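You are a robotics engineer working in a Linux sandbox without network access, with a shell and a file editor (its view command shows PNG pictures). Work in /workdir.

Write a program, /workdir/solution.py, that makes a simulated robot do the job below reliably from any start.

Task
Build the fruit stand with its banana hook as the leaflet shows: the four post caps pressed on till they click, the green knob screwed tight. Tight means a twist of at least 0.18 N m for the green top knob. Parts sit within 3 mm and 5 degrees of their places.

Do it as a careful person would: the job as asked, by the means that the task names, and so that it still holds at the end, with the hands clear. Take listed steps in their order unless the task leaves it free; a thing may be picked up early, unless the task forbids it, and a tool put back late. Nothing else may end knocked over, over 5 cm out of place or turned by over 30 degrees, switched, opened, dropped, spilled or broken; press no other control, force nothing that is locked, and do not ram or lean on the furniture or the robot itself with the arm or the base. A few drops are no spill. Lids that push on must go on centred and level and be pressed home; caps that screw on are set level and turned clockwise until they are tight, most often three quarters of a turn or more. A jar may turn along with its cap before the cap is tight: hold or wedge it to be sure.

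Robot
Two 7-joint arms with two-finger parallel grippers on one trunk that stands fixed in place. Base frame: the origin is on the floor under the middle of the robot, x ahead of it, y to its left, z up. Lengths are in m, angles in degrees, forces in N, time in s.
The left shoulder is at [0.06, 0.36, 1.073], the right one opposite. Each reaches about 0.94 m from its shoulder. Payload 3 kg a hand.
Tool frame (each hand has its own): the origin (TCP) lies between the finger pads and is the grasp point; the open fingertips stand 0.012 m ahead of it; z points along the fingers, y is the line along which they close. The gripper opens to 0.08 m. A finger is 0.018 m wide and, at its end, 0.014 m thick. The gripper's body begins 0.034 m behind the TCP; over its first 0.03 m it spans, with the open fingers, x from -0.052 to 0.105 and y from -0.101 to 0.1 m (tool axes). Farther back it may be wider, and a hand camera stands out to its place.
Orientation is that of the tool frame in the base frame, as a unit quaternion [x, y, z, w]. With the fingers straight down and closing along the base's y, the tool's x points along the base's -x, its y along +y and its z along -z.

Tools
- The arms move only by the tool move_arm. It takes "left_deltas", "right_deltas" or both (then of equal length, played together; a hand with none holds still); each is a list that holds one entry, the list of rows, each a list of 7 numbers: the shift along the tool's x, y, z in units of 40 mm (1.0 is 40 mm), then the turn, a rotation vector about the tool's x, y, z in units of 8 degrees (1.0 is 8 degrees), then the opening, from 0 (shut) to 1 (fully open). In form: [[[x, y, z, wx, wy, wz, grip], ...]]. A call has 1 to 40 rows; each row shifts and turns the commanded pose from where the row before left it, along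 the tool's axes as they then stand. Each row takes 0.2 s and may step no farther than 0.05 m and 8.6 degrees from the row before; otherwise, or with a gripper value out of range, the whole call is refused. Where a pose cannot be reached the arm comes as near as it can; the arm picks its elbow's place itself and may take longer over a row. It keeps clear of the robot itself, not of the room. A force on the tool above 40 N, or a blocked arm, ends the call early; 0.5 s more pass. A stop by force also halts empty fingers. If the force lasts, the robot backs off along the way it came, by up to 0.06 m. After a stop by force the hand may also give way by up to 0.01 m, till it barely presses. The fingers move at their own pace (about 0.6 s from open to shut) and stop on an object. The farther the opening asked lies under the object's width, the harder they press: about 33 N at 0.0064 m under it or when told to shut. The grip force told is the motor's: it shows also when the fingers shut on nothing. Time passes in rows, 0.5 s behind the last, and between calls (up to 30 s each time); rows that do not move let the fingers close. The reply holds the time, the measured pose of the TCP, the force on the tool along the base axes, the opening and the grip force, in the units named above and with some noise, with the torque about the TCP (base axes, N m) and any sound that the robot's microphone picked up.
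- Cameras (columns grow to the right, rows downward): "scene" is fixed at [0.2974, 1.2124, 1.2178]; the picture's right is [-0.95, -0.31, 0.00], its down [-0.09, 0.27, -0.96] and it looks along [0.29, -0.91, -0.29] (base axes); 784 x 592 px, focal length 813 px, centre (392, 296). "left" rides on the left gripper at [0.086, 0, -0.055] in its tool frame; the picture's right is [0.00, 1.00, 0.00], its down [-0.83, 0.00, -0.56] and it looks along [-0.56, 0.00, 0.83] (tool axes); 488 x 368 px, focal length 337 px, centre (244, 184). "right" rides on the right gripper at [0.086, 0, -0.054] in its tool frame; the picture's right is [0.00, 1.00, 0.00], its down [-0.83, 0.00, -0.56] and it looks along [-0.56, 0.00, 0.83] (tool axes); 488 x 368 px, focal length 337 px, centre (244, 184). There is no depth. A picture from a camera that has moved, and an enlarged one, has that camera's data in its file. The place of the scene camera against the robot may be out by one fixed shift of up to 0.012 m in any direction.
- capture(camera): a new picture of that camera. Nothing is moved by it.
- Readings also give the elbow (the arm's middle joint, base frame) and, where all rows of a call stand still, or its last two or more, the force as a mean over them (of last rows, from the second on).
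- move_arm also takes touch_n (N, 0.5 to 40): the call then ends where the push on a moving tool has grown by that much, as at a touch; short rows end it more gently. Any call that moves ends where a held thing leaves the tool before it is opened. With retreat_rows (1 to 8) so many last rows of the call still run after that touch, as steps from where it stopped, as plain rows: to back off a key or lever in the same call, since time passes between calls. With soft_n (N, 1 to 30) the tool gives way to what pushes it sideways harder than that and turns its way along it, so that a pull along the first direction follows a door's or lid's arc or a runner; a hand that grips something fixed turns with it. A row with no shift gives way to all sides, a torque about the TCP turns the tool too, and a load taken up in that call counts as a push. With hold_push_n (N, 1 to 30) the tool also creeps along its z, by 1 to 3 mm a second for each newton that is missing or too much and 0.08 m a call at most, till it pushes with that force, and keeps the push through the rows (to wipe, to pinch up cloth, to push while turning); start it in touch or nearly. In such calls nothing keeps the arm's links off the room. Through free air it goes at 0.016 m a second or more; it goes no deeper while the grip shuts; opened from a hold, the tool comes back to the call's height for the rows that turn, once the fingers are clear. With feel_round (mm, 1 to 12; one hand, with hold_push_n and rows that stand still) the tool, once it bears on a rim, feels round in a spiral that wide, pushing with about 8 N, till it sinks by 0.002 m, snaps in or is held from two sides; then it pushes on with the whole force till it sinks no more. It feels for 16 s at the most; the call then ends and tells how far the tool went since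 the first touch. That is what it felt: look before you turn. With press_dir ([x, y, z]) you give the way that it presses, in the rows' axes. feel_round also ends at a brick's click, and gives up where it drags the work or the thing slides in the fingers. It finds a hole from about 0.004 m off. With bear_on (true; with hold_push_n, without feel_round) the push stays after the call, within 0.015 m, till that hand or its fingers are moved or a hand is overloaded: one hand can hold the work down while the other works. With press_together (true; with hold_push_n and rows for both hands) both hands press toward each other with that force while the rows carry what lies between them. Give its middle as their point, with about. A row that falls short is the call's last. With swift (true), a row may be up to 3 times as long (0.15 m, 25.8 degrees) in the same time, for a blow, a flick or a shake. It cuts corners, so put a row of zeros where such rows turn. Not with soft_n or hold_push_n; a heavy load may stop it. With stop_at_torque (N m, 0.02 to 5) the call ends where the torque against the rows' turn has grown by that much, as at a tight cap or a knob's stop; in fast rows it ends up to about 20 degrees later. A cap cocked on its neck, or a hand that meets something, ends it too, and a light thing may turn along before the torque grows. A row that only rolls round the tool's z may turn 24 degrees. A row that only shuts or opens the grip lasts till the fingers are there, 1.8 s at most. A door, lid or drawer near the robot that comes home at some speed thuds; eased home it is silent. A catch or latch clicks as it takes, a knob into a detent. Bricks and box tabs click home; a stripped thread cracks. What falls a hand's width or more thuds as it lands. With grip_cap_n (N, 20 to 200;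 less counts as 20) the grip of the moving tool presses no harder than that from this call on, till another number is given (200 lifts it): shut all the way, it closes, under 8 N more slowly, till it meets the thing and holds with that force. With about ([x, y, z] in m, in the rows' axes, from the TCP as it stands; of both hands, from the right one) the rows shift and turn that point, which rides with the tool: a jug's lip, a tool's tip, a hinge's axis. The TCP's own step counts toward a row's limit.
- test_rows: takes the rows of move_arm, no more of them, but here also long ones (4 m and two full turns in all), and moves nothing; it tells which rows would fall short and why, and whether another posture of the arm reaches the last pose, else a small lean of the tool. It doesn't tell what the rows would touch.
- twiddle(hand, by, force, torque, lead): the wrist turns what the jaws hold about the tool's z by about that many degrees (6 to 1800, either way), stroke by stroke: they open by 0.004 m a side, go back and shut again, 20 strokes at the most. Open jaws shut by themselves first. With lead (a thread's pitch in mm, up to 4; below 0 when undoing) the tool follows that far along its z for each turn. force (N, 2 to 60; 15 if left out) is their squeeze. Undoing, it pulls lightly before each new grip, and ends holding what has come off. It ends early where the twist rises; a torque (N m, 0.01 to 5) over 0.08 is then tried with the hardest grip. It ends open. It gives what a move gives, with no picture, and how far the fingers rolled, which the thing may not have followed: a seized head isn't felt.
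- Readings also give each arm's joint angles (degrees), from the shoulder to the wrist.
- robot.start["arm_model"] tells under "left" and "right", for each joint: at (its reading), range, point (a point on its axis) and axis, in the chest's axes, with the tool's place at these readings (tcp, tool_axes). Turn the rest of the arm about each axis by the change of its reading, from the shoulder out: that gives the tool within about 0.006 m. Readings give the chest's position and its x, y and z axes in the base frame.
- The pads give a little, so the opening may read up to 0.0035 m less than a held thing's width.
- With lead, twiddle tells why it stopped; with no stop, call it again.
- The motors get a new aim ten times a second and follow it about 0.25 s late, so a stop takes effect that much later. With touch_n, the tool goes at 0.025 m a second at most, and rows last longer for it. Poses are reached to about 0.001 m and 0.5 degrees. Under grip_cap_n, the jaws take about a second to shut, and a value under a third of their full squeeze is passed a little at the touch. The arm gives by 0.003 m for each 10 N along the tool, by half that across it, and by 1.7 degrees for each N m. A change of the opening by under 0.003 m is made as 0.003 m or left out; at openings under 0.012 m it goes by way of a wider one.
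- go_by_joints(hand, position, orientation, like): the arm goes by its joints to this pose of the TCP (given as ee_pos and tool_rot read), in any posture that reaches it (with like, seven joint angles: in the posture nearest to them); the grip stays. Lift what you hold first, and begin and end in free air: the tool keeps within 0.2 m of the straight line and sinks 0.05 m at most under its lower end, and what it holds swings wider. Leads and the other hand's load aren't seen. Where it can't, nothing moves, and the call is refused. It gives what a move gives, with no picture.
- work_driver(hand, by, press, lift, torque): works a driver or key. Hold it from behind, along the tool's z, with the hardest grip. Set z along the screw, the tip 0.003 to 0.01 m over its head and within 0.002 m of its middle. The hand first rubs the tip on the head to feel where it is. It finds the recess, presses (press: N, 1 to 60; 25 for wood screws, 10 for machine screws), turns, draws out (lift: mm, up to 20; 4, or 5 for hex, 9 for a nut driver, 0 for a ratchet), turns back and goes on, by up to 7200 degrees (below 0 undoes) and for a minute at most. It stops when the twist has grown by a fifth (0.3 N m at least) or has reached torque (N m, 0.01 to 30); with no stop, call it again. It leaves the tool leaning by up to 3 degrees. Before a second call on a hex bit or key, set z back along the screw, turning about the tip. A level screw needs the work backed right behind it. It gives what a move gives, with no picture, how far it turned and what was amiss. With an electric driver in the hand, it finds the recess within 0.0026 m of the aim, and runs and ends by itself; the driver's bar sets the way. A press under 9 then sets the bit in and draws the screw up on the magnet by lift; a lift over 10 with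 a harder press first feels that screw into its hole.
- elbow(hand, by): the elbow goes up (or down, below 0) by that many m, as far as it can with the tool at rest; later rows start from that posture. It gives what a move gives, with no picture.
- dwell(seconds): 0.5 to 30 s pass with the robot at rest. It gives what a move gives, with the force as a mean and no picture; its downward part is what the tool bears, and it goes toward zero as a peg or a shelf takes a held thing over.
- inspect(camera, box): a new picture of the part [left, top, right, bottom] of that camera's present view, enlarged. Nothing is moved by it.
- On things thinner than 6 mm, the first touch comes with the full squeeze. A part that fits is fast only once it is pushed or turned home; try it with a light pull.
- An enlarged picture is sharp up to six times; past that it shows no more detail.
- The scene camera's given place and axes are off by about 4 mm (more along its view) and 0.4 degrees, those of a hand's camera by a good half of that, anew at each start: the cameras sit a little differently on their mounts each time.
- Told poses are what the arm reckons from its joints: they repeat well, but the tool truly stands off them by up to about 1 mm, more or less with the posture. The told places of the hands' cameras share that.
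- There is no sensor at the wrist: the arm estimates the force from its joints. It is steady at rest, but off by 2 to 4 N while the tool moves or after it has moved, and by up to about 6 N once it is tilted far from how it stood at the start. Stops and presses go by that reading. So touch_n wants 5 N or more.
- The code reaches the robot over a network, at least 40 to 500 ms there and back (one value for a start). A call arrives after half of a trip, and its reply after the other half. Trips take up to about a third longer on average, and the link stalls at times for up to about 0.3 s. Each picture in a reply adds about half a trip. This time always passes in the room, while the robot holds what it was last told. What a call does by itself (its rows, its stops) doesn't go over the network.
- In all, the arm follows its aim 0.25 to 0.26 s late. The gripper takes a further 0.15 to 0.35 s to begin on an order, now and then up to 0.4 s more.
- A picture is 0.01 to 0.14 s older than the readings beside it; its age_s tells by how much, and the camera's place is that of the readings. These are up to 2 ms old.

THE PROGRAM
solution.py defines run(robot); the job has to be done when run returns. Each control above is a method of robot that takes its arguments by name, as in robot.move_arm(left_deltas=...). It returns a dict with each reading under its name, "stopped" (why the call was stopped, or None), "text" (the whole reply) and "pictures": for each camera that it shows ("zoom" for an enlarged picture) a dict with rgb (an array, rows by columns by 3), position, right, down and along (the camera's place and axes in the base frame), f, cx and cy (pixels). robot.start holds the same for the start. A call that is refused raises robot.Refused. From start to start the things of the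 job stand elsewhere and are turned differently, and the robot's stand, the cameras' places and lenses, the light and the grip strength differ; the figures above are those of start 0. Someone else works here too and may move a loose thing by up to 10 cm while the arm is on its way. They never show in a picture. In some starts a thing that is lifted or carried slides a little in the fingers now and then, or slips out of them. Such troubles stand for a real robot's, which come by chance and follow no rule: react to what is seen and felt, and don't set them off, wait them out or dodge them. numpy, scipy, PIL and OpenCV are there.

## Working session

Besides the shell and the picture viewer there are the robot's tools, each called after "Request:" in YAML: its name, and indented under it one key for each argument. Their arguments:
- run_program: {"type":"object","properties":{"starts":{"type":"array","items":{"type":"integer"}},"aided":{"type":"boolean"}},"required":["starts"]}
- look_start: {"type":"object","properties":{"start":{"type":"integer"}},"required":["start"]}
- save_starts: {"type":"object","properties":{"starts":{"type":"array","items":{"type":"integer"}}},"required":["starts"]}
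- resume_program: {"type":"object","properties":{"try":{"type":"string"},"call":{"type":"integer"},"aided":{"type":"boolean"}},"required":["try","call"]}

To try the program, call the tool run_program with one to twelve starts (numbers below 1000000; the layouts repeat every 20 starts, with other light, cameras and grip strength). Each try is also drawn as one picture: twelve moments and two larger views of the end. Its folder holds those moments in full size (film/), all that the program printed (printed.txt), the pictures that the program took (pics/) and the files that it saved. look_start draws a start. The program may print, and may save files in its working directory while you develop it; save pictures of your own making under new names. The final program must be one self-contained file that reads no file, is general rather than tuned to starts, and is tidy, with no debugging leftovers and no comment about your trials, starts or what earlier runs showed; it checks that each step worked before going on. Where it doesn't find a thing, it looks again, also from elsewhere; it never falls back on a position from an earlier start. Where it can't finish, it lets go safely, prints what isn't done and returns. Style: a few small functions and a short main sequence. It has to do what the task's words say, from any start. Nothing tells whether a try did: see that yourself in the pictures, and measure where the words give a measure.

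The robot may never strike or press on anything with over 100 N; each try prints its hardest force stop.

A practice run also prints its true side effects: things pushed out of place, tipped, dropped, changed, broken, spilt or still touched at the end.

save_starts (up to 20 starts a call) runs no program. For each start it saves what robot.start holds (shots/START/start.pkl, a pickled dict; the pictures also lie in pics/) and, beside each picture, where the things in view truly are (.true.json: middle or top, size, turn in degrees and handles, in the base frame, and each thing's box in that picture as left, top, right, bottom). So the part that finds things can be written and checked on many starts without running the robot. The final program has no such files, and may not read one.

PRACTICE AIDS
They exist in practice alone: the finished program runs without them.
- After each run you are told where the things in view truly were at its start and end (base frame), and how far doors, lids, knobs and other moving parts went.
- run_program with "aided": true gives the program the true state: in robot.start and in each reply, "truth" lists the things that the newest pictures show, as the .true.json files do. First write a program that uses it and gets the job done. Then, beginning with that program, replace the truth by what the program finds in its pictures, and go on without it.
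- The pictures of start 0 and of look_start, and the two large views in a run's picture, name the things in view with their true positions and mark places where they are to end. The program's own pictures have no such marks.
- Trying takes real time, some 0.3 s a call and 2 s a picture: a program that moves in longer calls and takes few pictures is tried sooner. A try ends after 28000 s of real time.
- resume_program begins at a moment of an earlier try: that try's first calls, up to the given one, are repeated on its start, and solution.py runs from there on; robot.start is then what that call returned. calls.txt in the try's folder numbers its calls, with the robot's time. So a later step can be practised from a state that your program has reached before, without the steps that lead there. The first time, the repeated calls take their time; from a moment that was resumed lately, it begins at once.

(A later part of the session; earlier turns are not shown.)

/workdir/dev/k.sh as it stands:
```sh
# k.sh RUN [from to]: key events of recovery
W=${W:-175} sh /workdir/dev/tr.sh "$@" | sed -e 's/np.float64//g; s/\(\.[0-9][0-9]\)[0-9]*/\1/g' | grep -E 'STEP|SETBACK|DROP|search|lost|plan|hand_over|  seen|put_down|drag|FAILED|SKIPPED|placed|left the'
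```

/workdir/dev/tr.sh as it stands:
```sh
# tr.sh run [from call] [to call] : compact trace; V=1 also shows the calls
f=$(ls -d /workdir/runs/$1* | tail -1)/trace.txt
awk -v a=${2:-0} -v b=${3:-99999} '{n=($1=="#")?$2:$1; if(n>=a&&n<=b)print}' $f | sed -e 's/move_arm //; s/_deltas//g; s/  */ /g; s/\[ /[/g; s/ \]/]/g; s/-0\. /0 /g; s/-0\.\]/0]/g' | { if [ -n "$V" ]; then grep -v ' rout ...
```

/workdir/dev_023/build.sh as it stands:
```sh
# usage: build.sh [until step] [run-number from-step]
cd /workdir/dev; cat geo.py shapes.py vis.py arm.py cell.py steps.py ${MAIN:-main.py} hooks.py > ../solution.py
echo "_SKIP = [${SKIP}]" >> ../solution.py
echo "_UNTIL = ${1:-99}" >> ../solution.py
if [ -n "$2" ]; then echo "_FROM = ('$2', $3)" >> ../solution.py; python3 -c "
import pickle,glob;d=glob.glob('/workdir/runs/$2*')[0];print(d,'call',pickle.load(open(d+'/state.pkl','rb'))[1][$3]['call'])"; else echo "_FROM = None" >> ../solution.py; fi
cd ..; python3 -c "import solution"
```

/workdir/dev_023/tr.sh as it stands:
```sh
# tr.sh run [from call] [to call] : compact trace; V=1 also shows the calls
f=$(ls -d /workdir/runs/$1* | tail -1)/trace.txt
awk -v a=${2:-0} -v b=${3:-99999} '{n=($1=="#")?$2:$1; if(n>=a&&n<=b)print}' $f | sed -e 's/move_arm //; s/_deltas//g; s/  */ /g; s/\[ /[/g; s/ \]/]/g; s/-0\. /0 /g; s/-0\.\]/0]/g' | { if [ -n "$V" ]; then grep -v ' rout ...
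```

```bash
cd /workdir; k() { echo == $1; W=170 sh dev/k.sh 025_start$1 $2 $3 | grep -v -E 'placed|lost' | sed -e 's/ cant 0.0//; s/the right arm stopped on its way: stopped in//'; }; for s in 108 109 110 114; do n=$(grep -m1 'STEP 20' runs/025_start$s/trace.txt | cut -d' ' -f2); k $s $n | head -24; done
```

```text
== 108
# 291 === STEP 20 mast wall 473
# 293 plan mast right [845.15 -382.02 748.] hold [0. 0. 235.] [0 -0.14 -0.99] head -3.0 cost 11.4
# 303 TEST DROP mast [844.87 -382.11 955.2]
# 305 SETBACK the right arm stopped on its way: test drop
# 331 search mast near [845. -382. 955.] -> [844.95 -382.79 893.] [-1. 0.08 0] [0 0. 1.] 0.75
# 340 search close mast near [845. -383. 893.] -> [844.68 -382.7 893.26] [-0.07 -1. 0.] [0. 0 -1.] 0.5
# 349 search close mast near [845. -382. 955.] -> [844.3 -382.72 893.] [-0.08 -1. 0.] [0. 0 -1.] 0.36
# 349 SETBACK a mast is not to be found
# 374 search mast near [845. -382. 955.] -> [844.49 -382.63 893.] [0.08 1. 0] [0 0. 1.] 0.72
# 383 search close mast near [844. -383. 893.] -> [844.61 -382.91 893.66] [-0.08 -1. 0.] [0. 0 -1.] 0.43
# 392 search close mast near [845. -382. 955.] -> [844.55 -382.97 893.82] [-0.08 -1. 0.] [0 0 -1.] 0.38
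# 392 SETBACK a mast is not to be found
# 416 search mast near [845. -382. 955.] -> [844.58 -383. 893.] [-1. 0.08 0] [0 0 1.] 0.78
# 425 search close mast near [845. -383. 893.] -> [844.58 -382.9 894.05] [-0.08 -1. 0.] [0. 0 -1.] 0.5
# 434 search close mast near [845. -382. 955.] -> [844.43 -382.75 893.] [-0.08 -1. 0.] [0 0 -1.] 0.38
# 434 SETBACK a mast is not to be found
# 460 search mast near [845. -382. 955.] -> [845.07 -382.61 893.] [-1. 0.08 0.] [0. 0. 1.] 0.78
# 469 search close mast near [845. -383. 893.] -> [844.67 -382.89 893.37] [-0.08 -1. 0.] [0. 0 -1.] 0.52
# 469 plan mast right [844.54 -382.71 1003.37] hold [1.41 0. 8.59] [-0.71 0. 0.71] head 86.0 cost 143.6
# 470 SETBACK  row 24 (right hand): the arm was blocked; the commanded pose is now the measured one
# 496 search mast near [845. -383. 893.] -> [844.75 -382.49 893.] [-1. 0.08 0.] [0. 0. 1.] 0.61
# 505 search close mast near [845. -382. 893.] -> [844.31 -382.68 893.] [-0.07 -1. 0.] [0. 0 -1.] 0.48
# 514 search close mast near [845. -383. 893.] -> [844.7 -382.81 893.] [-1. 0.07 0.] [0 0 -1.] 0.39
== 109
# 248 === STEP 20 mast wall 355
# 250 plan mast right [844.68 -385.34 748.] hold [0. 0. 235.] [0 -0.14 -0.99] head -2.0 cost 11.4
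# 262 TEST DROP mast [885.39 -342.73 999.34]
# 264 SETBACK the right arm stopped on its way: test drop
# 290 search mast near [885. -343. 1000.] -> [776.13 -422.27 758.14] [0.01 0.08 -1.] [-0.33 -0.94 -0.08] 0.92
# 300 search close mast near [776. -422. 758.] -> [777.56 -417.47 759.] [0 0 1.] [-0.34 -0.94 0] 0.52
# 300 search cap near [758. -401. 758.] -> [731.16 -388.43 758.5] [-0.5 0.87 0.] [0. 0 1.] 0.97
# 310 search close cap near [731. -388. 758.] -> [730.71 -388.33 758.5] [-0.55 0.83 0.] [0. 0 1.] 0.98
# 310 plan mast right [815.04 -314.05 759.] hold [2.81 0. 206.85] [-0.91 0. -0.42] head 70.0 cost 73.2
# 311 SETBACK  row 22 (right hand): the force on the tool passed its limit at 45 N (the readings are from after the stop); the
# 336 search mast near [778. -417. 759.] -> [776.02 -422.75 758.38] [-0.01 -0.08 1.] [-0.33 -0.94 -0.08] 0.89
# 345 search close mast near [776. -423. 758.] -> [775.14 -422.51 759.07] [0.94 -0.33 -0.02] [-0.33 -0.94 -0.08] 0.95
# 345 plan mast right [811.45 -319.04 767.8] hold [0. 5.53 172.11] [0 -0.91 -0.42] head 70.0 cost 75.6
# 347 SETBACK  row 23 (right hand): the arm was blocked; the commanded pose is now the measured one
# 349 SETBACK  row 2 (right hand): the force on the tool passed its limit at 40 N (the readings are from after the stop); the 
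# 374 search mast near [775. -423. 759.] -> [776.21 -422.55 758.25] [0.94 -0.33 -0.01] [-0.33 -0.94 -0.08] 0.89
# 384 search close mast near [776. -423. 758.] -> [775.06 -422.29 759.08] [0.94 -0.33 -0.03] [-0.33 -0.94 -0.08] 0.95
# 384 plan mast right [811.37 -318.83 767.85] hold [0. 5.53 172.11] [0 -0.91 -0.42] head 70.0 cost 75.6
# 386 SETBACK  row 24 (right hand): the arm was blocked (hand on something outside); the commanded pose is now the measured on
# 388 SETBACK  row 3 (right hand): the force on the tool passed its limit at 40 N (the readings are from after the stop); the 
# 388 FAILED a step went wrong six times
== 110
# 332 === STEP 20 mast wall 572
# 334 plan mast right [841.07 -376.56 748.] hold [0. 0. 234.] [0. 0. -1.] head 89.0 cost 8.6
# 343 SETBACK the mast is not in the right hand
# 369 search mast near [841. -379. 900.] -> [841.13 -376.09 857.45] [0. 1. 0] [0 0. 1.] 0.85
# 378 search close mast near [841. -376. 857.] -> [840.38 -377. 858.36] [0 1. 0] [0 0. 1.] 0.81
# 380 plan mast right [840.5 -377.12 748.36] hold [0. 0. 234.] [0. 0. -1.] head 90.0 cost 8.6
# 390 TEST DROP mast [846.49 -377.44 955.57]
# 392 SETBACK the right arm stopped on its way: test drop
# 419 search mast near [846. -377. 955.] -> [719.54 -382.27 776.56] [0.17 0.01 -0.99] [-0.98 -0.05 -0.17] 0.83
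# 429 search close mast near [720. -382. 777.] -> [718.43 -382.13 777.74] [-0.05 1. 0.01] [-0.98 -0.05 -0.17] 0.86
# 429 search knob near [611. -360. 762.] -> [752.7 -330.49 764.82] [-0.54 0.81 0.22] [-0.12 0.18 -0.98] 0.7
# 439 search close knob near [753. -330. 765.] -> [752.34 -328.86 753.53] [0.76 0.65 0.08] [-0.06 -0.05 1.] 0.9
# 439 plan mast right [826.65 -376.6 796.66] hold [0 -2.41 195.41] [0. 0.71 -0.71] head 183.0 cost 55.4
# 440 SETBACK  row 1 (right hand): the arm was blocked (forearm on something outside); the commanded pose is now the measured 
# 466 search mast near [718. -382. 778.] -> [719.4 -382.21 776.55] [-0.05 1. 0.] [-0.98 -0.05 -0.17] 0.91
# 475 search close mast near [719. -382. 777.] -> [718.36 -382.08 777.74] [-0.05 1. 0.01] [-0.98 -0.05 -0.17] 0.92
# 475 plan mast right [826.57 -376.49 796.68] hold [0 -2.41 195.41] [0. 0.71 -0.71] head 183.0 cost 55.4
# 477 SETBACK  row 1 (right hand): the arm was blocked (forearm on something outside); the commanded pose is now the measured 
# 502 search mast near [718. -382. 778.] -> [719.33 -382.66 777.08] [-0.05 1. 0.] [-0.98 -0.05 -0.17] 0.91
# 511 search close mast near [719. -383. 777.] -> [718.71 -382.31 777.71] [-0.05 1. 0.01] [-0.98 -0.05 -0.17] 0.9
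# 511 plan mast right [826.96 -376.67 796.42] hold [0 -2.41 195.41] [0. 0.71 -0.71] head 183.0 cost 55.4
# 513 SETBACK  row 1 (right hand): the arm was blocked (forearm on something outside); the commanded pose is now the measured 
# 539 search mast near [719. -382. 778.] -> [719.13 -382.55 776.51] [-0.05 1. 0] [-0.98 -0.05 -0.17] 0.89
== 114
# 367 === STEP 20 mast wall 648
# 369 plan mast right [856.77 -379.44 748.] hold [0. 0. 235.] [0 -0.14 -0.99] head 3.0 cost 11.4
# 379 TEST DROP mast [796.89 -174.26 955.8]
# 381 SETBACK the right arm stopped on its way: test drop
# 407 search mast near [797. -175. 956.] -> [661.01 -206. 758.15] [-0.13 0.99 -0.04] [-0.99 -0.13 0] 0.89
# 416 search close mast near [661. -206. 758.] -> [660.26 -205.45 759.64] [-0.01 0 1.] [-0.99 -0.13 -0.01] 0.76
# 416 search bearer near [701. -170. 759.] -> [693.03 -153.68 758.5] [0.97 -0.22 0.] [0 0 1.] 0.72
# 425 search close bearer near [693. -154. 758.] -> [692.66 -153.52 758.5] [0.97 -0.22 0.] [0 0 1.] 0.94
# 425 plan mast right [769.34 -191.3 760.38] hold [3. 0. 158.] [-1. 0. 0] head 7.0 cost 99.3
# 434 put_down mast right [838. -476. 751.] [0. 0. 1.] [-1. 0. 0.] 55.2
# 440 plan mast right [838. -476. 751.] hold [5.95 0 210.95] [-0.71 0. -0.71] head 180.0 cost 59.8
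# 442 SETBACK  row 14 (right hand): the arm was blocked (forearm on something outside); the commanded pose is now the measured
# 444 SETBACK  row 2 (right hand): the arm was blocked; the commanded pose is now the measured one
# 470 search mast near [728. -476. 751.] -> [709. -477.33 751.] [0 -1. 0.] [1. 0 0.] 0.54
# 479 search close mast near [709. -477. 751.] -> [728.92 -476.52 751.] [0 0 1.] [-1. 0. 0] 0.95
# 479 plan mast right [838.92 -476.71 751.] hold [5.95 0 210.95] [-0.71 0. -0.71] head 180.0 cost 60.4
# 481 SETBACK  row 1 (right hand): the arm was blocked (forearm on something outside); the commanded pose is now the measured 
# 507 search mast near [729. -477. 751.] -> [705.11 -477.15 751.] [0. 0 -1.] [1. 0 0.] 0.55
# 516 SETBACK  row 13 (right hand): the arm was blocked (forearm on something outside); the commanded pose is now the measured
# 542 search mast near [729. -477. 751.] -> [706.48 -477.42 751.] [0. 1. 0] [1. 0 0.] 0.49
# 552 search close mast near [706. -477. 751.] -> [729.13 -476.56 751.] [0 0 1.] [-1. 0. 0] 0.94
# 552 plan mast right [839.13 -476.73 751.] hold [5.95 0 210.95] [-0.71 0. -0.71] head 180.0 cost 60.2
# 554 SETBACK  row 1 (right hand): the arm was blocked (forearm on something outside); the commanded pose is now the measured 
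```

```bash
cd /workdir; f() { echo == $1; awk -v a=$2 -v b=$3 '$1>=a&&$1<=b&&$3=="right"' runs/025_start$1/trace.txt | sed -e 's/move_arm right//; s/right_deltas//; s/F \[[^]]*\]//; s/\(\.[0-9][0-9][0-9]\)[0-9]*/\1/g' | cut -c1-215; }; f 110 430 440; f 114 434 444;  f 109 305 311; f 108 468 470
```

```text
== 110
430 elbow right {'hand': 'right', 'by': 0.15} [0.719, -0.381, 0.887]  w 0.08 E [0.296, -0.383, 1.298] J [-8.4, 32.0, 7.3, 101.6, -5.2, 46.8, -158.7]  right hand out of reach, approached as far as the arm can: row 1
431  {'': 25} [0.752, -0.329, 0.891]  w 0.08 E [0.312, -0.292, 1.268] J [22.2, 39.6, -23.9, 91.6, 19.0, 53.1, 11.5] 
432  {'': 2} [0.752, -0.329, 0.891]  w 0.08 E [0.312, -0.292, 1.268] J [22.2, 39.6, -23.8, 91.6, 19.0, 53.1, 11.3] 
434  {'': 14} [0.752, -0.330, 0.891]  w 0.08 E [0.314, -0.329, 1.275] J [9.7, 37.1, -8.6, 92.3, 6.4, 51.0, -71.1] 
435  {'': 2} [0.752, -0.330, 0.891]  w 0.08 E [0.314, -0.329, 1.275] J [9.7, 37.1, -8.6, 92.3, 6.4, 51.0, -71.0] 
437  {'': 14} [0.752, -0.330, 0.891]  w 0.08 E [0.315, -0.366, 1.277] J [-3.9, 36.9, 7.6, 92.6, -5.8, 50.6, -154.2] 
438  {'': 2} [0.752, -0.330, 0.891]  w 0.08 E [0.315, -0.366, 1.277] J [-3.9, 36.9, 7.5, 92.6, -5.8, 50.6, -154.0] 
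440  {'': 13} [0.751, -0.329, 0.891]  w 0.08 E [0.321, -0.490, 1.219] J [-40.1, 54.3, 56.4, 89.4, -49.1, 64.0, -131.8] stopped in row 1 (right hand): the arm was blocked (forearm on something outside); the commanded
== 114
434  {'': 7} [0.611, -0.211, 0.807]  w 0.021 E [0.283, -0.332, 1.309] J [2.5, 29.4, 11.9, 122.3, -11.3, 29.0, 15.2] 
435  {'': 13} [0.679, -0.476, 0.857]  w 0.021 E [0.284, -0.417, 1.304] J [-16.8, 30.4, 6.4, 109.4, -4.7, 40.4, -7.7] 
436  {'': 4} [0.679, -0.475, 0.779]  w 0.021 E [0.317, -0.424, 1.264] J [-15.7, 39.6, 5.1, 107.7, -5.9, 32.8, -6.8] 
437  {'': 10, 'touch_n': 6} [0.680, -0.476, 0.754]  w 0.021 E [0.327, -0.427, 1.248] J [-15.5, 42.9, 4.8, 106.6, -6.1, 30.4, -6.7] stopped in row 10 (right hand): the force on the tool changed by as much as was aske
438  {'': 1} [0.680, -0.476, 0.754]  w 0.037 E [0.327, -0.427, 1.248] J [-15.5, 42.9, 4.7, 106.6, -6.1, 30.4, -6.7] 
439  {'': 6} [0.680, -0.476, 0.789]  w 0.037 E [0.313, -0.424, 1.27] J [-15.8, 38.4, 5.2, 108.1, -5.6, 33.4, -7.0] 
440  {'': 3} [0.680, -0.476, 0.849]  w 0.079 E [0.288, -0.417, 1.300] J [-16.3, 31.4, 5.9, 109.4, -4.6, 39.1, -7.7] 
441  {'': 40} [0.625, -0.476, 0.849]  w 0.079 E [0.253, -0.403, 1.332] J [-13.4, 22.7, 1.9, 126.9, -70.9, 23.7, -69.2] 
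442  {'': 18} [0.607, -0.475, 0.848]  w 0.079 E [0.246, -0.434, 1.331] J [-25.8, 23.3, 10.0, 124.1, -147.1, 8.9, -32.7] stopped in row 14 (right hand): the arm was blocked (forearm on something outside); the command
443 elbow right {'hand': 'right', 'by': 0.15} [0.607, -0.475, 0.848]  w 0.079 E [0.246, -0.434, 1.331] J [-25.7, 23.3, 10.0, 124.1, -146.9, 8.9, -32.8]  right hand out of reach, approached as far as the arm can: row
444  {'': 39} [0.606, -0.474, 0.854]  w 0.079 E [0.243, -0.431, 1.333] J [-25.2, 22.4, 9.4, 124.4, -145.9, 8.3, -33.6] stopped in row 2 (right hand): the arm was blocked; the commanded pose is now the measured one t
== 109
305  {'': 14} [0.732, -0.388, 0.868]  w 0.08 E [0.312, -0.349, 1.281] J [5.2, 35.9, -8.7, 98.1, 7.3, 46.7, -76.9] 
306  {'': 2} [0.731, -0.388, 0.868]  w 0.08 E [0.310, -0.349, 1.281] J [5.2, 35.8, -8.7, 98.4, 7.3, 46.4, -76.9] 
308  {'': 14} [0.731, -0.389, 0.869]  w 0.08 E [0.309, -0.389, 1.282] J [-9.1, 35.6, 7.5, 98.6, -6.3, 46.1, -158.9] 
309  {'': 2} [0.731, -0.388, 0.867]  w 0.08 E [0.309, -0.389, 1.282] J [-9.0, 35.7, 7.5, 98.6, -6.2, 46.0, -158.7] 
311  {'': 26} [0.744, -0.475, 0.872]  w 0.08 E [0.325, -0.426, 1.251] J [-14.4, 42.1, 1.5, 85.7, 18.3, 59.2, -116.1] stopped in row 22 (right hand): the force on the tool passed its limit at 45 N (the readings are f
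== 108
468  {'': 2} [0.844, -0.383, 1.033]  w 0.079 E [0.362, -0.387, 1.190] J [-11.0, 55.2, 22.1, 41.7, -18.3, 84.5, -156.3] 
470  {'': 25} [0.842, -0.398, 1.088]  w 0.079 E [0.35, -0.449, 1.194] J [-25.2, 55.5, 31.0, 42.5, 14.7, 84.4, -107.3] stopped in row 24 (right hand): the arm was blocked; the commanded pose is now the measured one t
```

View /workdir/runs/025_start114/film.png

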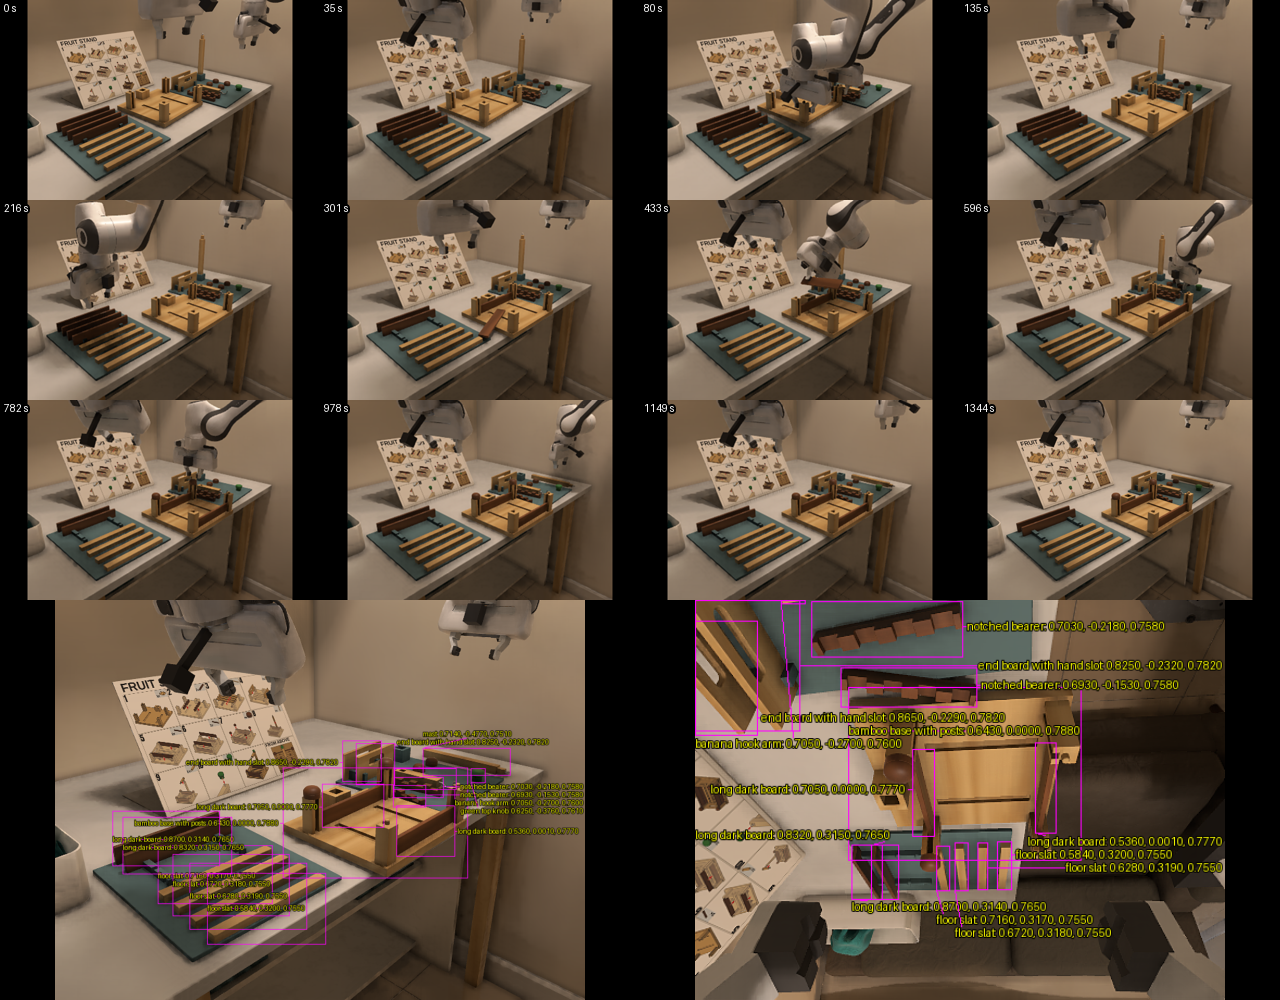

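```bash
cd /workdir; wc -l dev/*.py; cat dev/build.sh
```

```text
   140 dev/arm.py
   196 dev/cell.py
    10 dev/ed.py
    64 dev/fake.py
   186 dev/geo.py
   107 dev/hooks.py
    32 dev/lib.py
    18 dev/m0.py
    65 dev/main.py
     9 dev/mont.py
     7 dev/ov.py
    18 dev/refit.py
   169 dev/search.py
    92 dev/shapes.py
    13 dev/slips.py
   550 dev/steps.py
    17 dev/sv.py
     8 dev/t1.py
    12 dev/t2.py
    28 dev/t3.py
    13 dev/t4.py
    11 dev/t5.py
    19 dev/t6.py
    19 dev/t7.py
    16 dev/t8.py
    32 dev/t9.py
    29 dev/tri.py
    96 dev/util.py
   233 dev/vis.py
  2209 total
# usage: SKIP="2,3" DROPS="{3:.5}" TILT=.5 build.sh [until step]
cd /workdir/dev; cat geo.py shapes.py vis.py search.py arm.py cell.py steps.py ${MAIN:-main.py} hooks.py > ../solution.py
echo "_SKIP = [${SKIP}]" >> ../solution.py
echo "_UNTIL = ${1:-99}" >> ../solution.py
echo "_DROPS = dict(${DROPS})" >> ../solution.py
echo "_TILT = ${TILT:-0}" >> ../solution.py
cd ..; python3 -c "import solution"
```

```bash
cd /workdir/dev; cat geo.py shapes.py
```

```text
import contextlib
import copy
import functools
import itertools
from dataclasses import dataclass
from typing import Callable, NamedTuple

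import cv2
import numpy as np
from scipy.spatial.transform import Rotation


# ---------------------------------------------------------------- geometry (mm, degrees)

def pose(at=(0, 0, 0), yaw=0.0, turn=(0, 0, 0)):
    """A 4x4 pose: the rotation vector `turn`, then `yaw` about z, then the shift `at`."""
    T = np.eye(4)
    T[:3, :3] = (Rotation.from_rotvec([0, 0, yaw], degrees=True) * Rotation.from_rotvec(turn, degrees=True)).as_matrix()
    T[:3, 3] = at
    return T


def up(height):
    return pose((0, 0, height))


def lean(angle):
    return pose(turn=(0, angle, 0))


inv = np.linalg.inv
norm = np.linalg.norm


def apply(T, points):
    return np.asarray(points, float) @ T[:3, :3].T + T[:3, 3]


def unit(v):
    return v / np.maximum(norm(v, axis=-1, keepdims=True), 1e-9)


def rotvec(T):
    return Rotation.from_matrix(T[:3, :3]).as_rotvec(degrees=True)


def yaw_of(T):
    return np.degrees(np.arctan2(T[1, 0] - T[0, 1], T[0, 0] + T[1, 1]))


def level(T):
    return pose(T[:3, 3], yaw_of(T))


def box(x, y, z):
    """A box from three ranges; a single number stands for a width around zero."""
    return np.array([sorted(r) if np.ndim(r) else (-r / 2, r / 2) for r in (x, y, z)], float).T


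def corners_of(block):
    return np.array(list(itertools.product(*block.T)))


def carve(block, *holes):
    """The boxes that remain of a block when the holes are cut out of it."""
    blocks = [block]
    for hole in holes:
        kept = []
        for b in blocks:
            if np.any(b[0] >= hole[1]) or np.any(b[1] <= hole[0]):
                kept.append(b)
                continue
            b = b.copy()
            for axis, side in itertools.product((2, 0, 1), (0, 1)):
                if b[0, axis] < hole[side, axis] < b[1, axis]:
                    kept.append(b.copy())
                    kept[-1][1 - side, axis] = b[side, axis] = hole[side, axis]
        blocks = kept
    return blocks


def gap(boxes, points):
    """Signed distance of each point from the nearest box."""
    d = np.maximum(boxes[:, 0] - points[:, None], points[:, None] - boxes[:, 1])
    return (norm(np.maximum(d, 0), axis=2) + np.minimum(d.max(2), 0)).min(1)


def hidden(boxes, eye, points):
    """Which points lie behind one of the boxes, seen from the eye."""
    ray = (eye - points)[:, None] + 1e-9
    a, b = (boxes[:, 0] - points[:, None]) / ray, (boxes[:, 1] - points[:, None]) / ray
    enter, leave = np.minimum(a, b).max(2), np.maximum(a, b).min(2)
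    return ((leave > np.maximum(enter, 0)) & (leave < 1)).any(1)


class Shape:
    """A solid of boxes and convex turned bodies (x, y, [(radius, z), ...]), with its edges sampled."""

    def __init__(self, boxes=(), turned=(), bevel=0.0, step=4.0):
        self.bevel = bevel
        self.blocks = np.reshape(boxes, (-1, 2, 3))
        ring = np.exp(2j * np.pi * np.arange(48) / 48)
        self.turned, cores = [], []
        for x, y, profile in turned:
            self.turned.append(np.array([(x + r * c.real, y + r * c.imag, z) for r, z in profile for c in ring]))
            for ((r0, z0), (r1, z1)), c in itertools.product(zip(profile, profile[1:]), ring[2:12:4]):
                if z1 - z0 > 2:
                    cores.append(box(2 * c.real * min(r0, r1), 2 * c.imag * min(r0, r1), (z0, z1)) + (x, y, 0))
        self.boxes = np.reshape([*self.blocks, *cores], (-1, 2, 3))
        self.edges = self.sample_edges(step) if len(self.blocks) else np.zeros((0, 4, 3))
        self.points = np.vstack([self.edges[:, 0], self.boxes.mean(1), *(body[::4] for body in self.turned)])
        self.bounds = np.array([self.points.min(0), self.points.max(0)])
        self.corners = corners_of(self.bounds)

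    def filling(self):
        """Points all through the solid."""
        grids = [itertools.product(*(np.linspace(*span, 2 + int(np.ptp(span) / 7)) for span in b.T)) for b in self.blocks]
        return np.vstack([self.points, *itertools.chain(*grids)])

    def sample_edges(self, step):
        """Per sample: point, tangent and the normals of the two faces that meet there."""
        found = {}
        for b, axis, i, j in itertools.product(self.blocks, range(3), (0, 1), (0, 1)):
            t, u, v = np.roll(np.eye(3), -axis, 0)
            length = b[1, axis] - b[0, axis]
            n = max(round(length / step), min(2, round(length / 2)))
            along = b[0, axis] + (np.arange(n) + 0.5) * length / max(n, 1)
            points = along[:, None] * t + b[i] * u + b[j] * v
            quadrants = [(su * u, sv * v) for su in (-1, 1) for sv in (-1, 1)]
            solid = np.array([gap(self.blocks, points + 0.05 * (p + q)) < 0 for p, q in quadrants]).T
            for point, s in zip(points, solid):
                if s.sum() == 1:
                    p, q = quadrants[s.argmax()]
                    found[tuple((point / 1.5).round())] = point, t, -p, -q
        return np.array(list(found.values()))

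    def outline(self, eye):
        """Edge points as seen from the eye, their tangents and the way out of the solid at each."""
        p, t, a, b = self.edges.transpose(1, 0, 2)
        ray = unit(eye - p)
        front_a, front_b = (a * ray).sum(1) > 0, (b * ray).sum(1) > 0
        rim = front_a != front_b
        side = unit(np.cross(t, ray))
        side *= np.sign((side * (a + b)).sum(1))[:, None]
        out = np.where(rim[:, None], side, unit(a + b))
        seen = (front_a | front_b) & (abs((t * ray).sum(1)) < 0.97)
        rows = [v[seen] for v in (p + self.bevel * (out - a - b), t, out)]
        for body in self.turned:
            middle = body.mean(0)
            axes = np.linalg.svd((middle - eye)[None])[2]
            local = (body - eye) @ axes.T
            hull = body[cv2.convexHull((1e3 * local[:, 1:] / local[:, :1]).astype(np.float32), returnPoints=False)[:, 0]]
            chord = np.roll(hull, -1, 0) - hull
            flat = norm(chord @ axes[1:].T, axis=1)
            run = np.concatenate([[0], np.cumsum(flat)])
            at = np.linspace(0, run[-1], max(30, int(run[-1] / 2)), endpoint=False)
            k = np.searchsorted(run, at, "right") - 1
            q = hull[k] + chord[k] * ((at - run[k]) / flat[k])[:, None]
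            side = unit(np.cross(chord[k], eye - q))
            side *= np.sign((side * (q - middle)).sum(1))[:, None]
            rows = [np.concatenate(v) for v in zip(rows, (q, unit(chord[k]), side))]
        return rows


class Thing:
    """A shape at a pose; `kind` is set for the parts of the kit."""

    def __init__(self, shape, T, kind=None):
        self.shape, self.T, self.kind = shape, T, kind

    @property
    def middle(self):
        return apply(self.T, self.kind.body.mean(0))


def clearance(solid, things, enough=30.0):
    """The least distance between a solid and the things, counted up to `enough`."""
    least = enough
    for thing in things:
        for a, b in ((solid, thing), (thing, solid)):
            points = apply(inv(a.T) @ b.T, b.shape.points)
            near = points[np.all((points > a.shape.bounds[0] - least) & (points < a.shape.bounds[1] + least), 1)]
            if len(near):
                least = min(least, gap(a.shape.boxes, near).min())
    return least


# ---------------------------------------------------------------- the kit
# Each part's frame lies under its middle, with x along its length. The base's lies under the crate's middle.

TABLE, TABLE_EDGE, MAT, PLATE, POST_TOP = 740.0, 545.0, 748.0, 20.0, 89.0
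POSTS = [(85.3 * sx, 112.4 * sy) for sx in (1, -1) for sy in (1, -1)]
SOCKET_X, SOCKET_TOP = 127.0, 55.7
GROOVE_Y = (60.3, -60.3)
NOTCH_X = (54.0, 18.0, -18.0, -54.0)


def base_shape():
    boxes = carve(box((-102, 148), 260.3, (0, PLATE)), *(box(142, 15.4, (14, 30)) + (0, y, 0) for y in GROOVE_Y))
    boxes += carve(box(40.5, 48, (PLATE, SOCKET_TOP)) + (SOCKET_X, 0, 0), box(23, 23, (0, 99)) + (SOCKET_X, 0, 0))
    for x, y in POSTS:
        slots = box(9.4, -np.sign(y) * np.array([6, 20]), (0, 99)), box(-np.sign(x) * np.array([6, 20]), 9.4, (0, 99))
        boxes += [b + (x, y, 0) for b in carve(box(26, 26, (PLATE, POST_TOP)), *slots)]
    return Shape(boxes, [(x, y, [(4, POST_TOP), (4, 95), (3, 97)]) for x, y in POSTS], step=6.0)


@functools.cache
def hand_shape(opening):
    """The gripper in its tool frame: fingers, palm, camera and wrist."""
    fingers = [box(20, side * (opening / 2 + np.array(y)), z) for side in (1, -1)
               for y, z in (((0, 14), (-11, 12)), ((7, 21), (-20, -11)), ((13, 27), (-34, -20)))]
    body = [box(42, 202, (-60, -34)), box(62, 204, (-110, -60)), box((-52, -30), 34, (-98, -56)),
            box((30, 80), 12, (-100, -60)), box((72, 105), 28, (-75, -38)), box(92, (-100, 92), (-150, -110)),
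            box(100, 100, (-260, -150))]
    return Shape(fingers + body, step=9.0)


@dataclass(frozen=True, eq=False)
class Kind:
    """One kind of part: how it looks, how it is held and how it goes in."""
    name: str
    count: int
    shape: Shape
    colour: str
    body: np.ndarray         # the box round what can be gripped
    band: tuple              # heights between which it shows whole where it is laid out
    turns: tuple = (0, 180)  # turns about z that leave it the same
    width: float = 0         # between the fingers
    grip_z: tuple = (0,)     # heights of the TCP over its foot, best first
    grip_x: tuple = (0,)     # places along it for the TCP, best first
    leans: tuple = (0, 8, -8, 15, -15)
    play: tuple = (0,) * 6   # how far it can shift and turn in its seat

    @property
    def axial(self):
        """Whether it is shaped round its upright axis; the other parts are bars along x."""
        return len(self.turns) > 2

    def sides(self):
        """For each side that may face up: a frame in the part's middle with z out of it, and the size in that frame."""
        turns = [pose(yaw=spin) @ lean(angle) if self.axial else pose(turn=(angle, 0, 0)) @ pose(yaw=spin)
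                 for angle in QUARTERS for spin in (QUARTERS if self.turns == QUARTERS else (0, 180))]
        return [(pose(self.body.mean(0)) @ G, abs(np.ptp(self.body, axis=0) @ G[:3, :3])) for G in turns]


QUARTERS = (0, 90, 180, 270)
ROUND = tuple(range(0, 360, 30))
BASE = Kind("base", 1, base_shape(), "light", box((-102, 148), 260, (0, PLATE)), (15, 20), (0,))
BEARER = Kind("bearer", 2, Shape(carve(box(140, 14, (0, 21)), *(box(19.5, 20, (14, 30)) + (x, 0, 0) for x in NOTCH_X))),
              "dark", box(140, 14, (0, 21)), (0, 14), width=14, grip_z=(20,), grip_x=(0, 36, -36),
              play=(0.5, 0.3, 0, 0, 0, 0.2))
SLAT = Kind("slat", 4, Shape([box(208, 18, (0, 14))], bevel=1.0),
            "light", box(208, 18, (0, 14)), (0, 14), width=18, grip_z=(14.5,), grip_x=(34, -34, 0, 15, -15),
            play=(0.7, 0.5, 0, 0, 0, 0.3))
END_BOARD = Kind("end board", 2, Shape(carve(box(155, 8, (0, 68)), box(62, 20, (36, 55))), bevel=1.0),
                 "light", box(155, 8, (0, 68)), (26, 68), width=8, grip_z=(60,), grip_x=(0, 15, -15, 30, -30),
                 play=(0.7, 0.3, 0, 0.5, 0, 0.2))
LONG_BOARD = Kind("long board", 4, Shape([box(209, 8, (0, 34))], bevel=1.0),
                  "dark", box(209, 8, (0, 34)), (12, 34), width=8, grip_z=(25, 30, 35), grip_x=(37, -37, 0, 15, -15),
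                  play=(0.7, 0.3, 0, 0.5, 0, 0.2))
CAP = Kind("cap", 4, Shape(turned=[(0, 0, [(16, 0), (16, 13.1), (12, 18.2), (7, 20.3), (0, 21)])]),
           "dark", box(32, 32, (0, 21)), (0, 13), ROUND, width=32, grip_z=(14,), play=(0.2, 0.2, 0.2, 0, 0, 0))
MAST = Kind("mast", 1, Shape([box(22, 22, (0, 220)), box(13, 13, (220, 239.5))],
                             [(0, 0, [(2.9, 239.5), (2.9, 250), (2, 251)])], bevel=1.0),
            "light", box(22, 22, (0, 220)), (45, 130), QUARTERS, width=13, grip_z=(234,))
HOOK = [box((101, 109), 3.6, (11, 14.6)), box((116, 128), 3.6, (3, 6.6)), box((134, 138), 4, (11, 25))]
HOOK_ARM = Kind("hook arm", 1, Shape(carve(box((-16, 100), 26, (0, 20)), box(14, 14, (-1, 30))) + HOOK),
                "light", box((-16, 100), 26, (0, 20)), (0, 20), (0,), width=26, grip_z=(15,), grip_x=(35, 50),
                play=(0.3, 0.3, 0.3, 0.5, 1.5, 1.5))
KNOB = Kind("knob", 1, Shape(turned=[(0, 0, [(12, 0), (12, 13)]),
                                     (0, 0, [(12, 13), (16, 16.3), (16, 22.8), (14.6, 25.4), (13.3, 26.7), (0, 27)])]),
            "green", box(32, 32, (0, 27)), (16, 24), ROUND, width=32, grip_z=(20,), leans=(0,))
PARTS = (KNOB, CAP, MAST, HOOK_ARM, BEARER, SLAT, END_BOARD, LONG_BOARD)
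RACKS = {LONG_BOARD: Shape([box(12, (4.5 * side, 19 * side), (0, 11)) + (x, 0, 0) for x in (69.5, -69.5) for side in (1, -1)]),
         END_BOARD: Shape([box(12, (4.5 * side, 20 * side), (0, 24)) + (x, 0, 0) for x in (55.5, -55.5) for side in (1, -1)]),
         MAST: Shape(carve(box(39, 39, (0, 35)), box(23, 23, (0, 99))))}
```

```bash
cd /workdir/dev; cat arm.py
```

```text
# ---------------------------------------------------------------- the arms

DOWN = pose(turn=(0, 180, 0))
REACH = 714.0


class Setback(Exception):
    """A step did not work, and may be tried again."""


class Failure(Exception):
    """A step did not work, and trying again would not help."""


class Arm:
    def __init__(self, robot, side):
        self.robot, self.side, self.sign = robot, side, 1 if side == "left" else -1
        self.shoulder = np.array((60, 360 * self.sign, 1073))
        self.opening, self.held, self.in_hand, self.span = 80.0, None, None, 0.0
        self.read(robot.start)
        self.aim = self.T
        self.picture = robot.start["pictures"][side]
        self.mount = inv(self.T) @ camera_pose(self.picture)
        self.white = white_of(self.picture)

    def read(self, reply):
        self.reply = reply
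        self.T = pose(1000 * np.asarray(reply[self.side + "_ee_pos"]))
        self.T[:3, :3] = Rotation.from_quat(reply[self.side + "_tool_rot"]).as_matrix()
        self.width = 1000 * reply[self.side + "_grip_width"]
        if self.held:
            self.held.T = self.T @ self.in_hand

    def hand(self, T=None, opening=None):
        return Thing(hand_shape(round(self.width if opening is None else opening)), self.T if T is None else T)

    def heading(self, T):
        """The tool's yaw, counted within the turn that this wrist can make."""
        return (yaw_of(T @ DOWN) + 70 * self.sign + 180) % 360 - 180 - 70 * self.sign

    def reaches(self, T):
        arm = apply(T, (0, 0, -207)) - self.shoulder
        along = arm @ T[:3, 2]
        wrist = np.hypot(norm(arm - along * T[:3, 2]) - 88, along)
        return 290 < wrist < REACH and abs(self.heading(T) + 70 * self.sign) < 135

    def within_reach(self, T):
        """This pose, leaned toward the shoulder as far as the reach asks."""
        axis = unit(np.cross((0, 0, -1), T[:3, 3] - self.shoulder))
        leaned = (pose(T[:3, 3], turn=angle * axis) @ pose(-T[:3, 3]) @ T for angle in range(31))
        return next(filter(self.reaches, leaned), T)

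    def blend(self, A, B, shift, turn):
        """The pose with these shares of the shift and of the turn from A to B."""
        yaws = self.heading(A), self.heading(B)
        a, b = (rotvec(pose(yaw=-yaw) @ T @ DOWN) for yaw, T in zip(yaws, (A, B)))
        return pose(A[:3, 3] + shift * (B - A)[:3, 3], yaws[0] + turn * (yaws[1] - yaws[0]), a + turn * (b - a)) @ DOWN

    def path(self, *corners, step=35.0):
        """Poses a row apart on the straight lines between these corners."""
        poses = []
        for A, B in zip(corners, corners[1:]):
            angle = abs(self.heading(B) - self.heading(A)) + np.degrees(norm(B[:3, 2] - A[:3, 2]))
            n = int(np.ceil(max(norm((B - A)[:3, 3]) / step, angle / 8) - 1e-3))
            poses += [self.blend(A, B, k / n, k / n) for k in range(1, n + 1)]
        return poses

    def rows(self, poses):
        steps = [inv(A) @ B for A, B in zip([self.aim, *poses], poses)]
        return [[*map(float, D[:3, 3] / 40), *map(float, rotvec(D) / 8), float(self.opening / 80)] for D in steps]

    def arrive(self, reply, aim):
        """Take in a reply, and keep track of the commanded pose, from which the next rows count.

        Returns why the arm stopped early, or None."""
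        self.read(reply)
        lag = inv(aim) @ self.T
        far = norm(lag[:3, 3]) > 3.5 or norm(rotvec(lag)) > 1.2
        share = 1 if reply["stopped"] or far else 0.2
        dbg('   lag', lag[:3, 3], rotvec(lag)) if norm(lag[:3, 3]) > 1.2 or norm(rotvec(lag)) > 0.6 else 0
        self.aim = aim @ pose(share * lag[:3, 3], turn=share * rotvec(lag))
        return reply["stopped"] or ("out of reach" if far and "out of reach" in reply["text"] else None)

    def follow(self, poses, **options):
        """Run through the poses, by as many rows as it takes; returns why the arm stopped early, or None."""
        while poses:
            poses = self.path(self.aim, poses[0], step=45)[:-1] + poses
            some, poses = poses[:40], poses[40:]
            if stopped := self.arrive(self.robot.move_arm(**{self.side + "_deltas": [self.rows(some)]}, **options), some[-1]):
                return stopped

    def go(self, *goals, step=35.0, **options):
        return self.follow(self.path(self.aim, *goals, step=step) + [goals[-1]], **options)

    def raise_elbow(self):
        """Swing the elbow back up if it has drifted sideways, toward a wall or the other arm."""
        elbow = 1000 * np.asarray(self.reply[self.side + "_elbow"]) - self.shoulder
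        if self.sign * elbow[1] > 60 or abs(np.cross(unit(self.T[:3, 3] - self.shoulder), elbow)[2]) > 90:
            self.arrive(self.robot.elbow(hand=self.side, by=0.15), self.aim)

    def grip(self, opening):
        self.opening = min(opening, 80.0)
        self.follow([self.aim])

    @property
    def clicked(self):
        return "snap" in self.reply.get("heard", "")

    def holds(self, width):
        return self.opening < width and -3.4 < self.width - width < 1.6

    def pinch(self, part, hold, width):
        """Shut the fingers on a part, with the tool at this pose in the part's frame."""
        self.grip(0)
        self.held, self.in_hand, self.span = part, inv(hold), width
        self.check_hold()

    def check_hold(self):
        if not self.holds(self.span):
            raise Setback(f"the {self.held.kind.name} is not in the {self.side} hand")

    def twiddle(self, **options):
        self.read(self.robot.twiddle(hand=self.side, force=40, **options))
        self.aim, self.opening = self.T, self.width
        return self.reply["stopped"]

    def aimed(self, eye, target):
        """The tool's pose that puts its camera at the eye, looking at the target."""
        along = unit(np.subtract(target, eye))
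        right = unit(np.cross((0, 0, 1), along))
        camera = pose(eye)
        camera[:3, :3] = np.transpose([right, np.cross(along, right), along])
        return camera @ inv(self.mount)


def move_both(arms, paths, **options):
    reply = arms[0].robot.move_arm(**{arm.side + "_deltas": [arm.rows(path)] for arm, path in zip(arms, paths)}, **options)
    return any([arm.arrive(reply, path[-1]) for arm, path in zip(arms, paths)])
```

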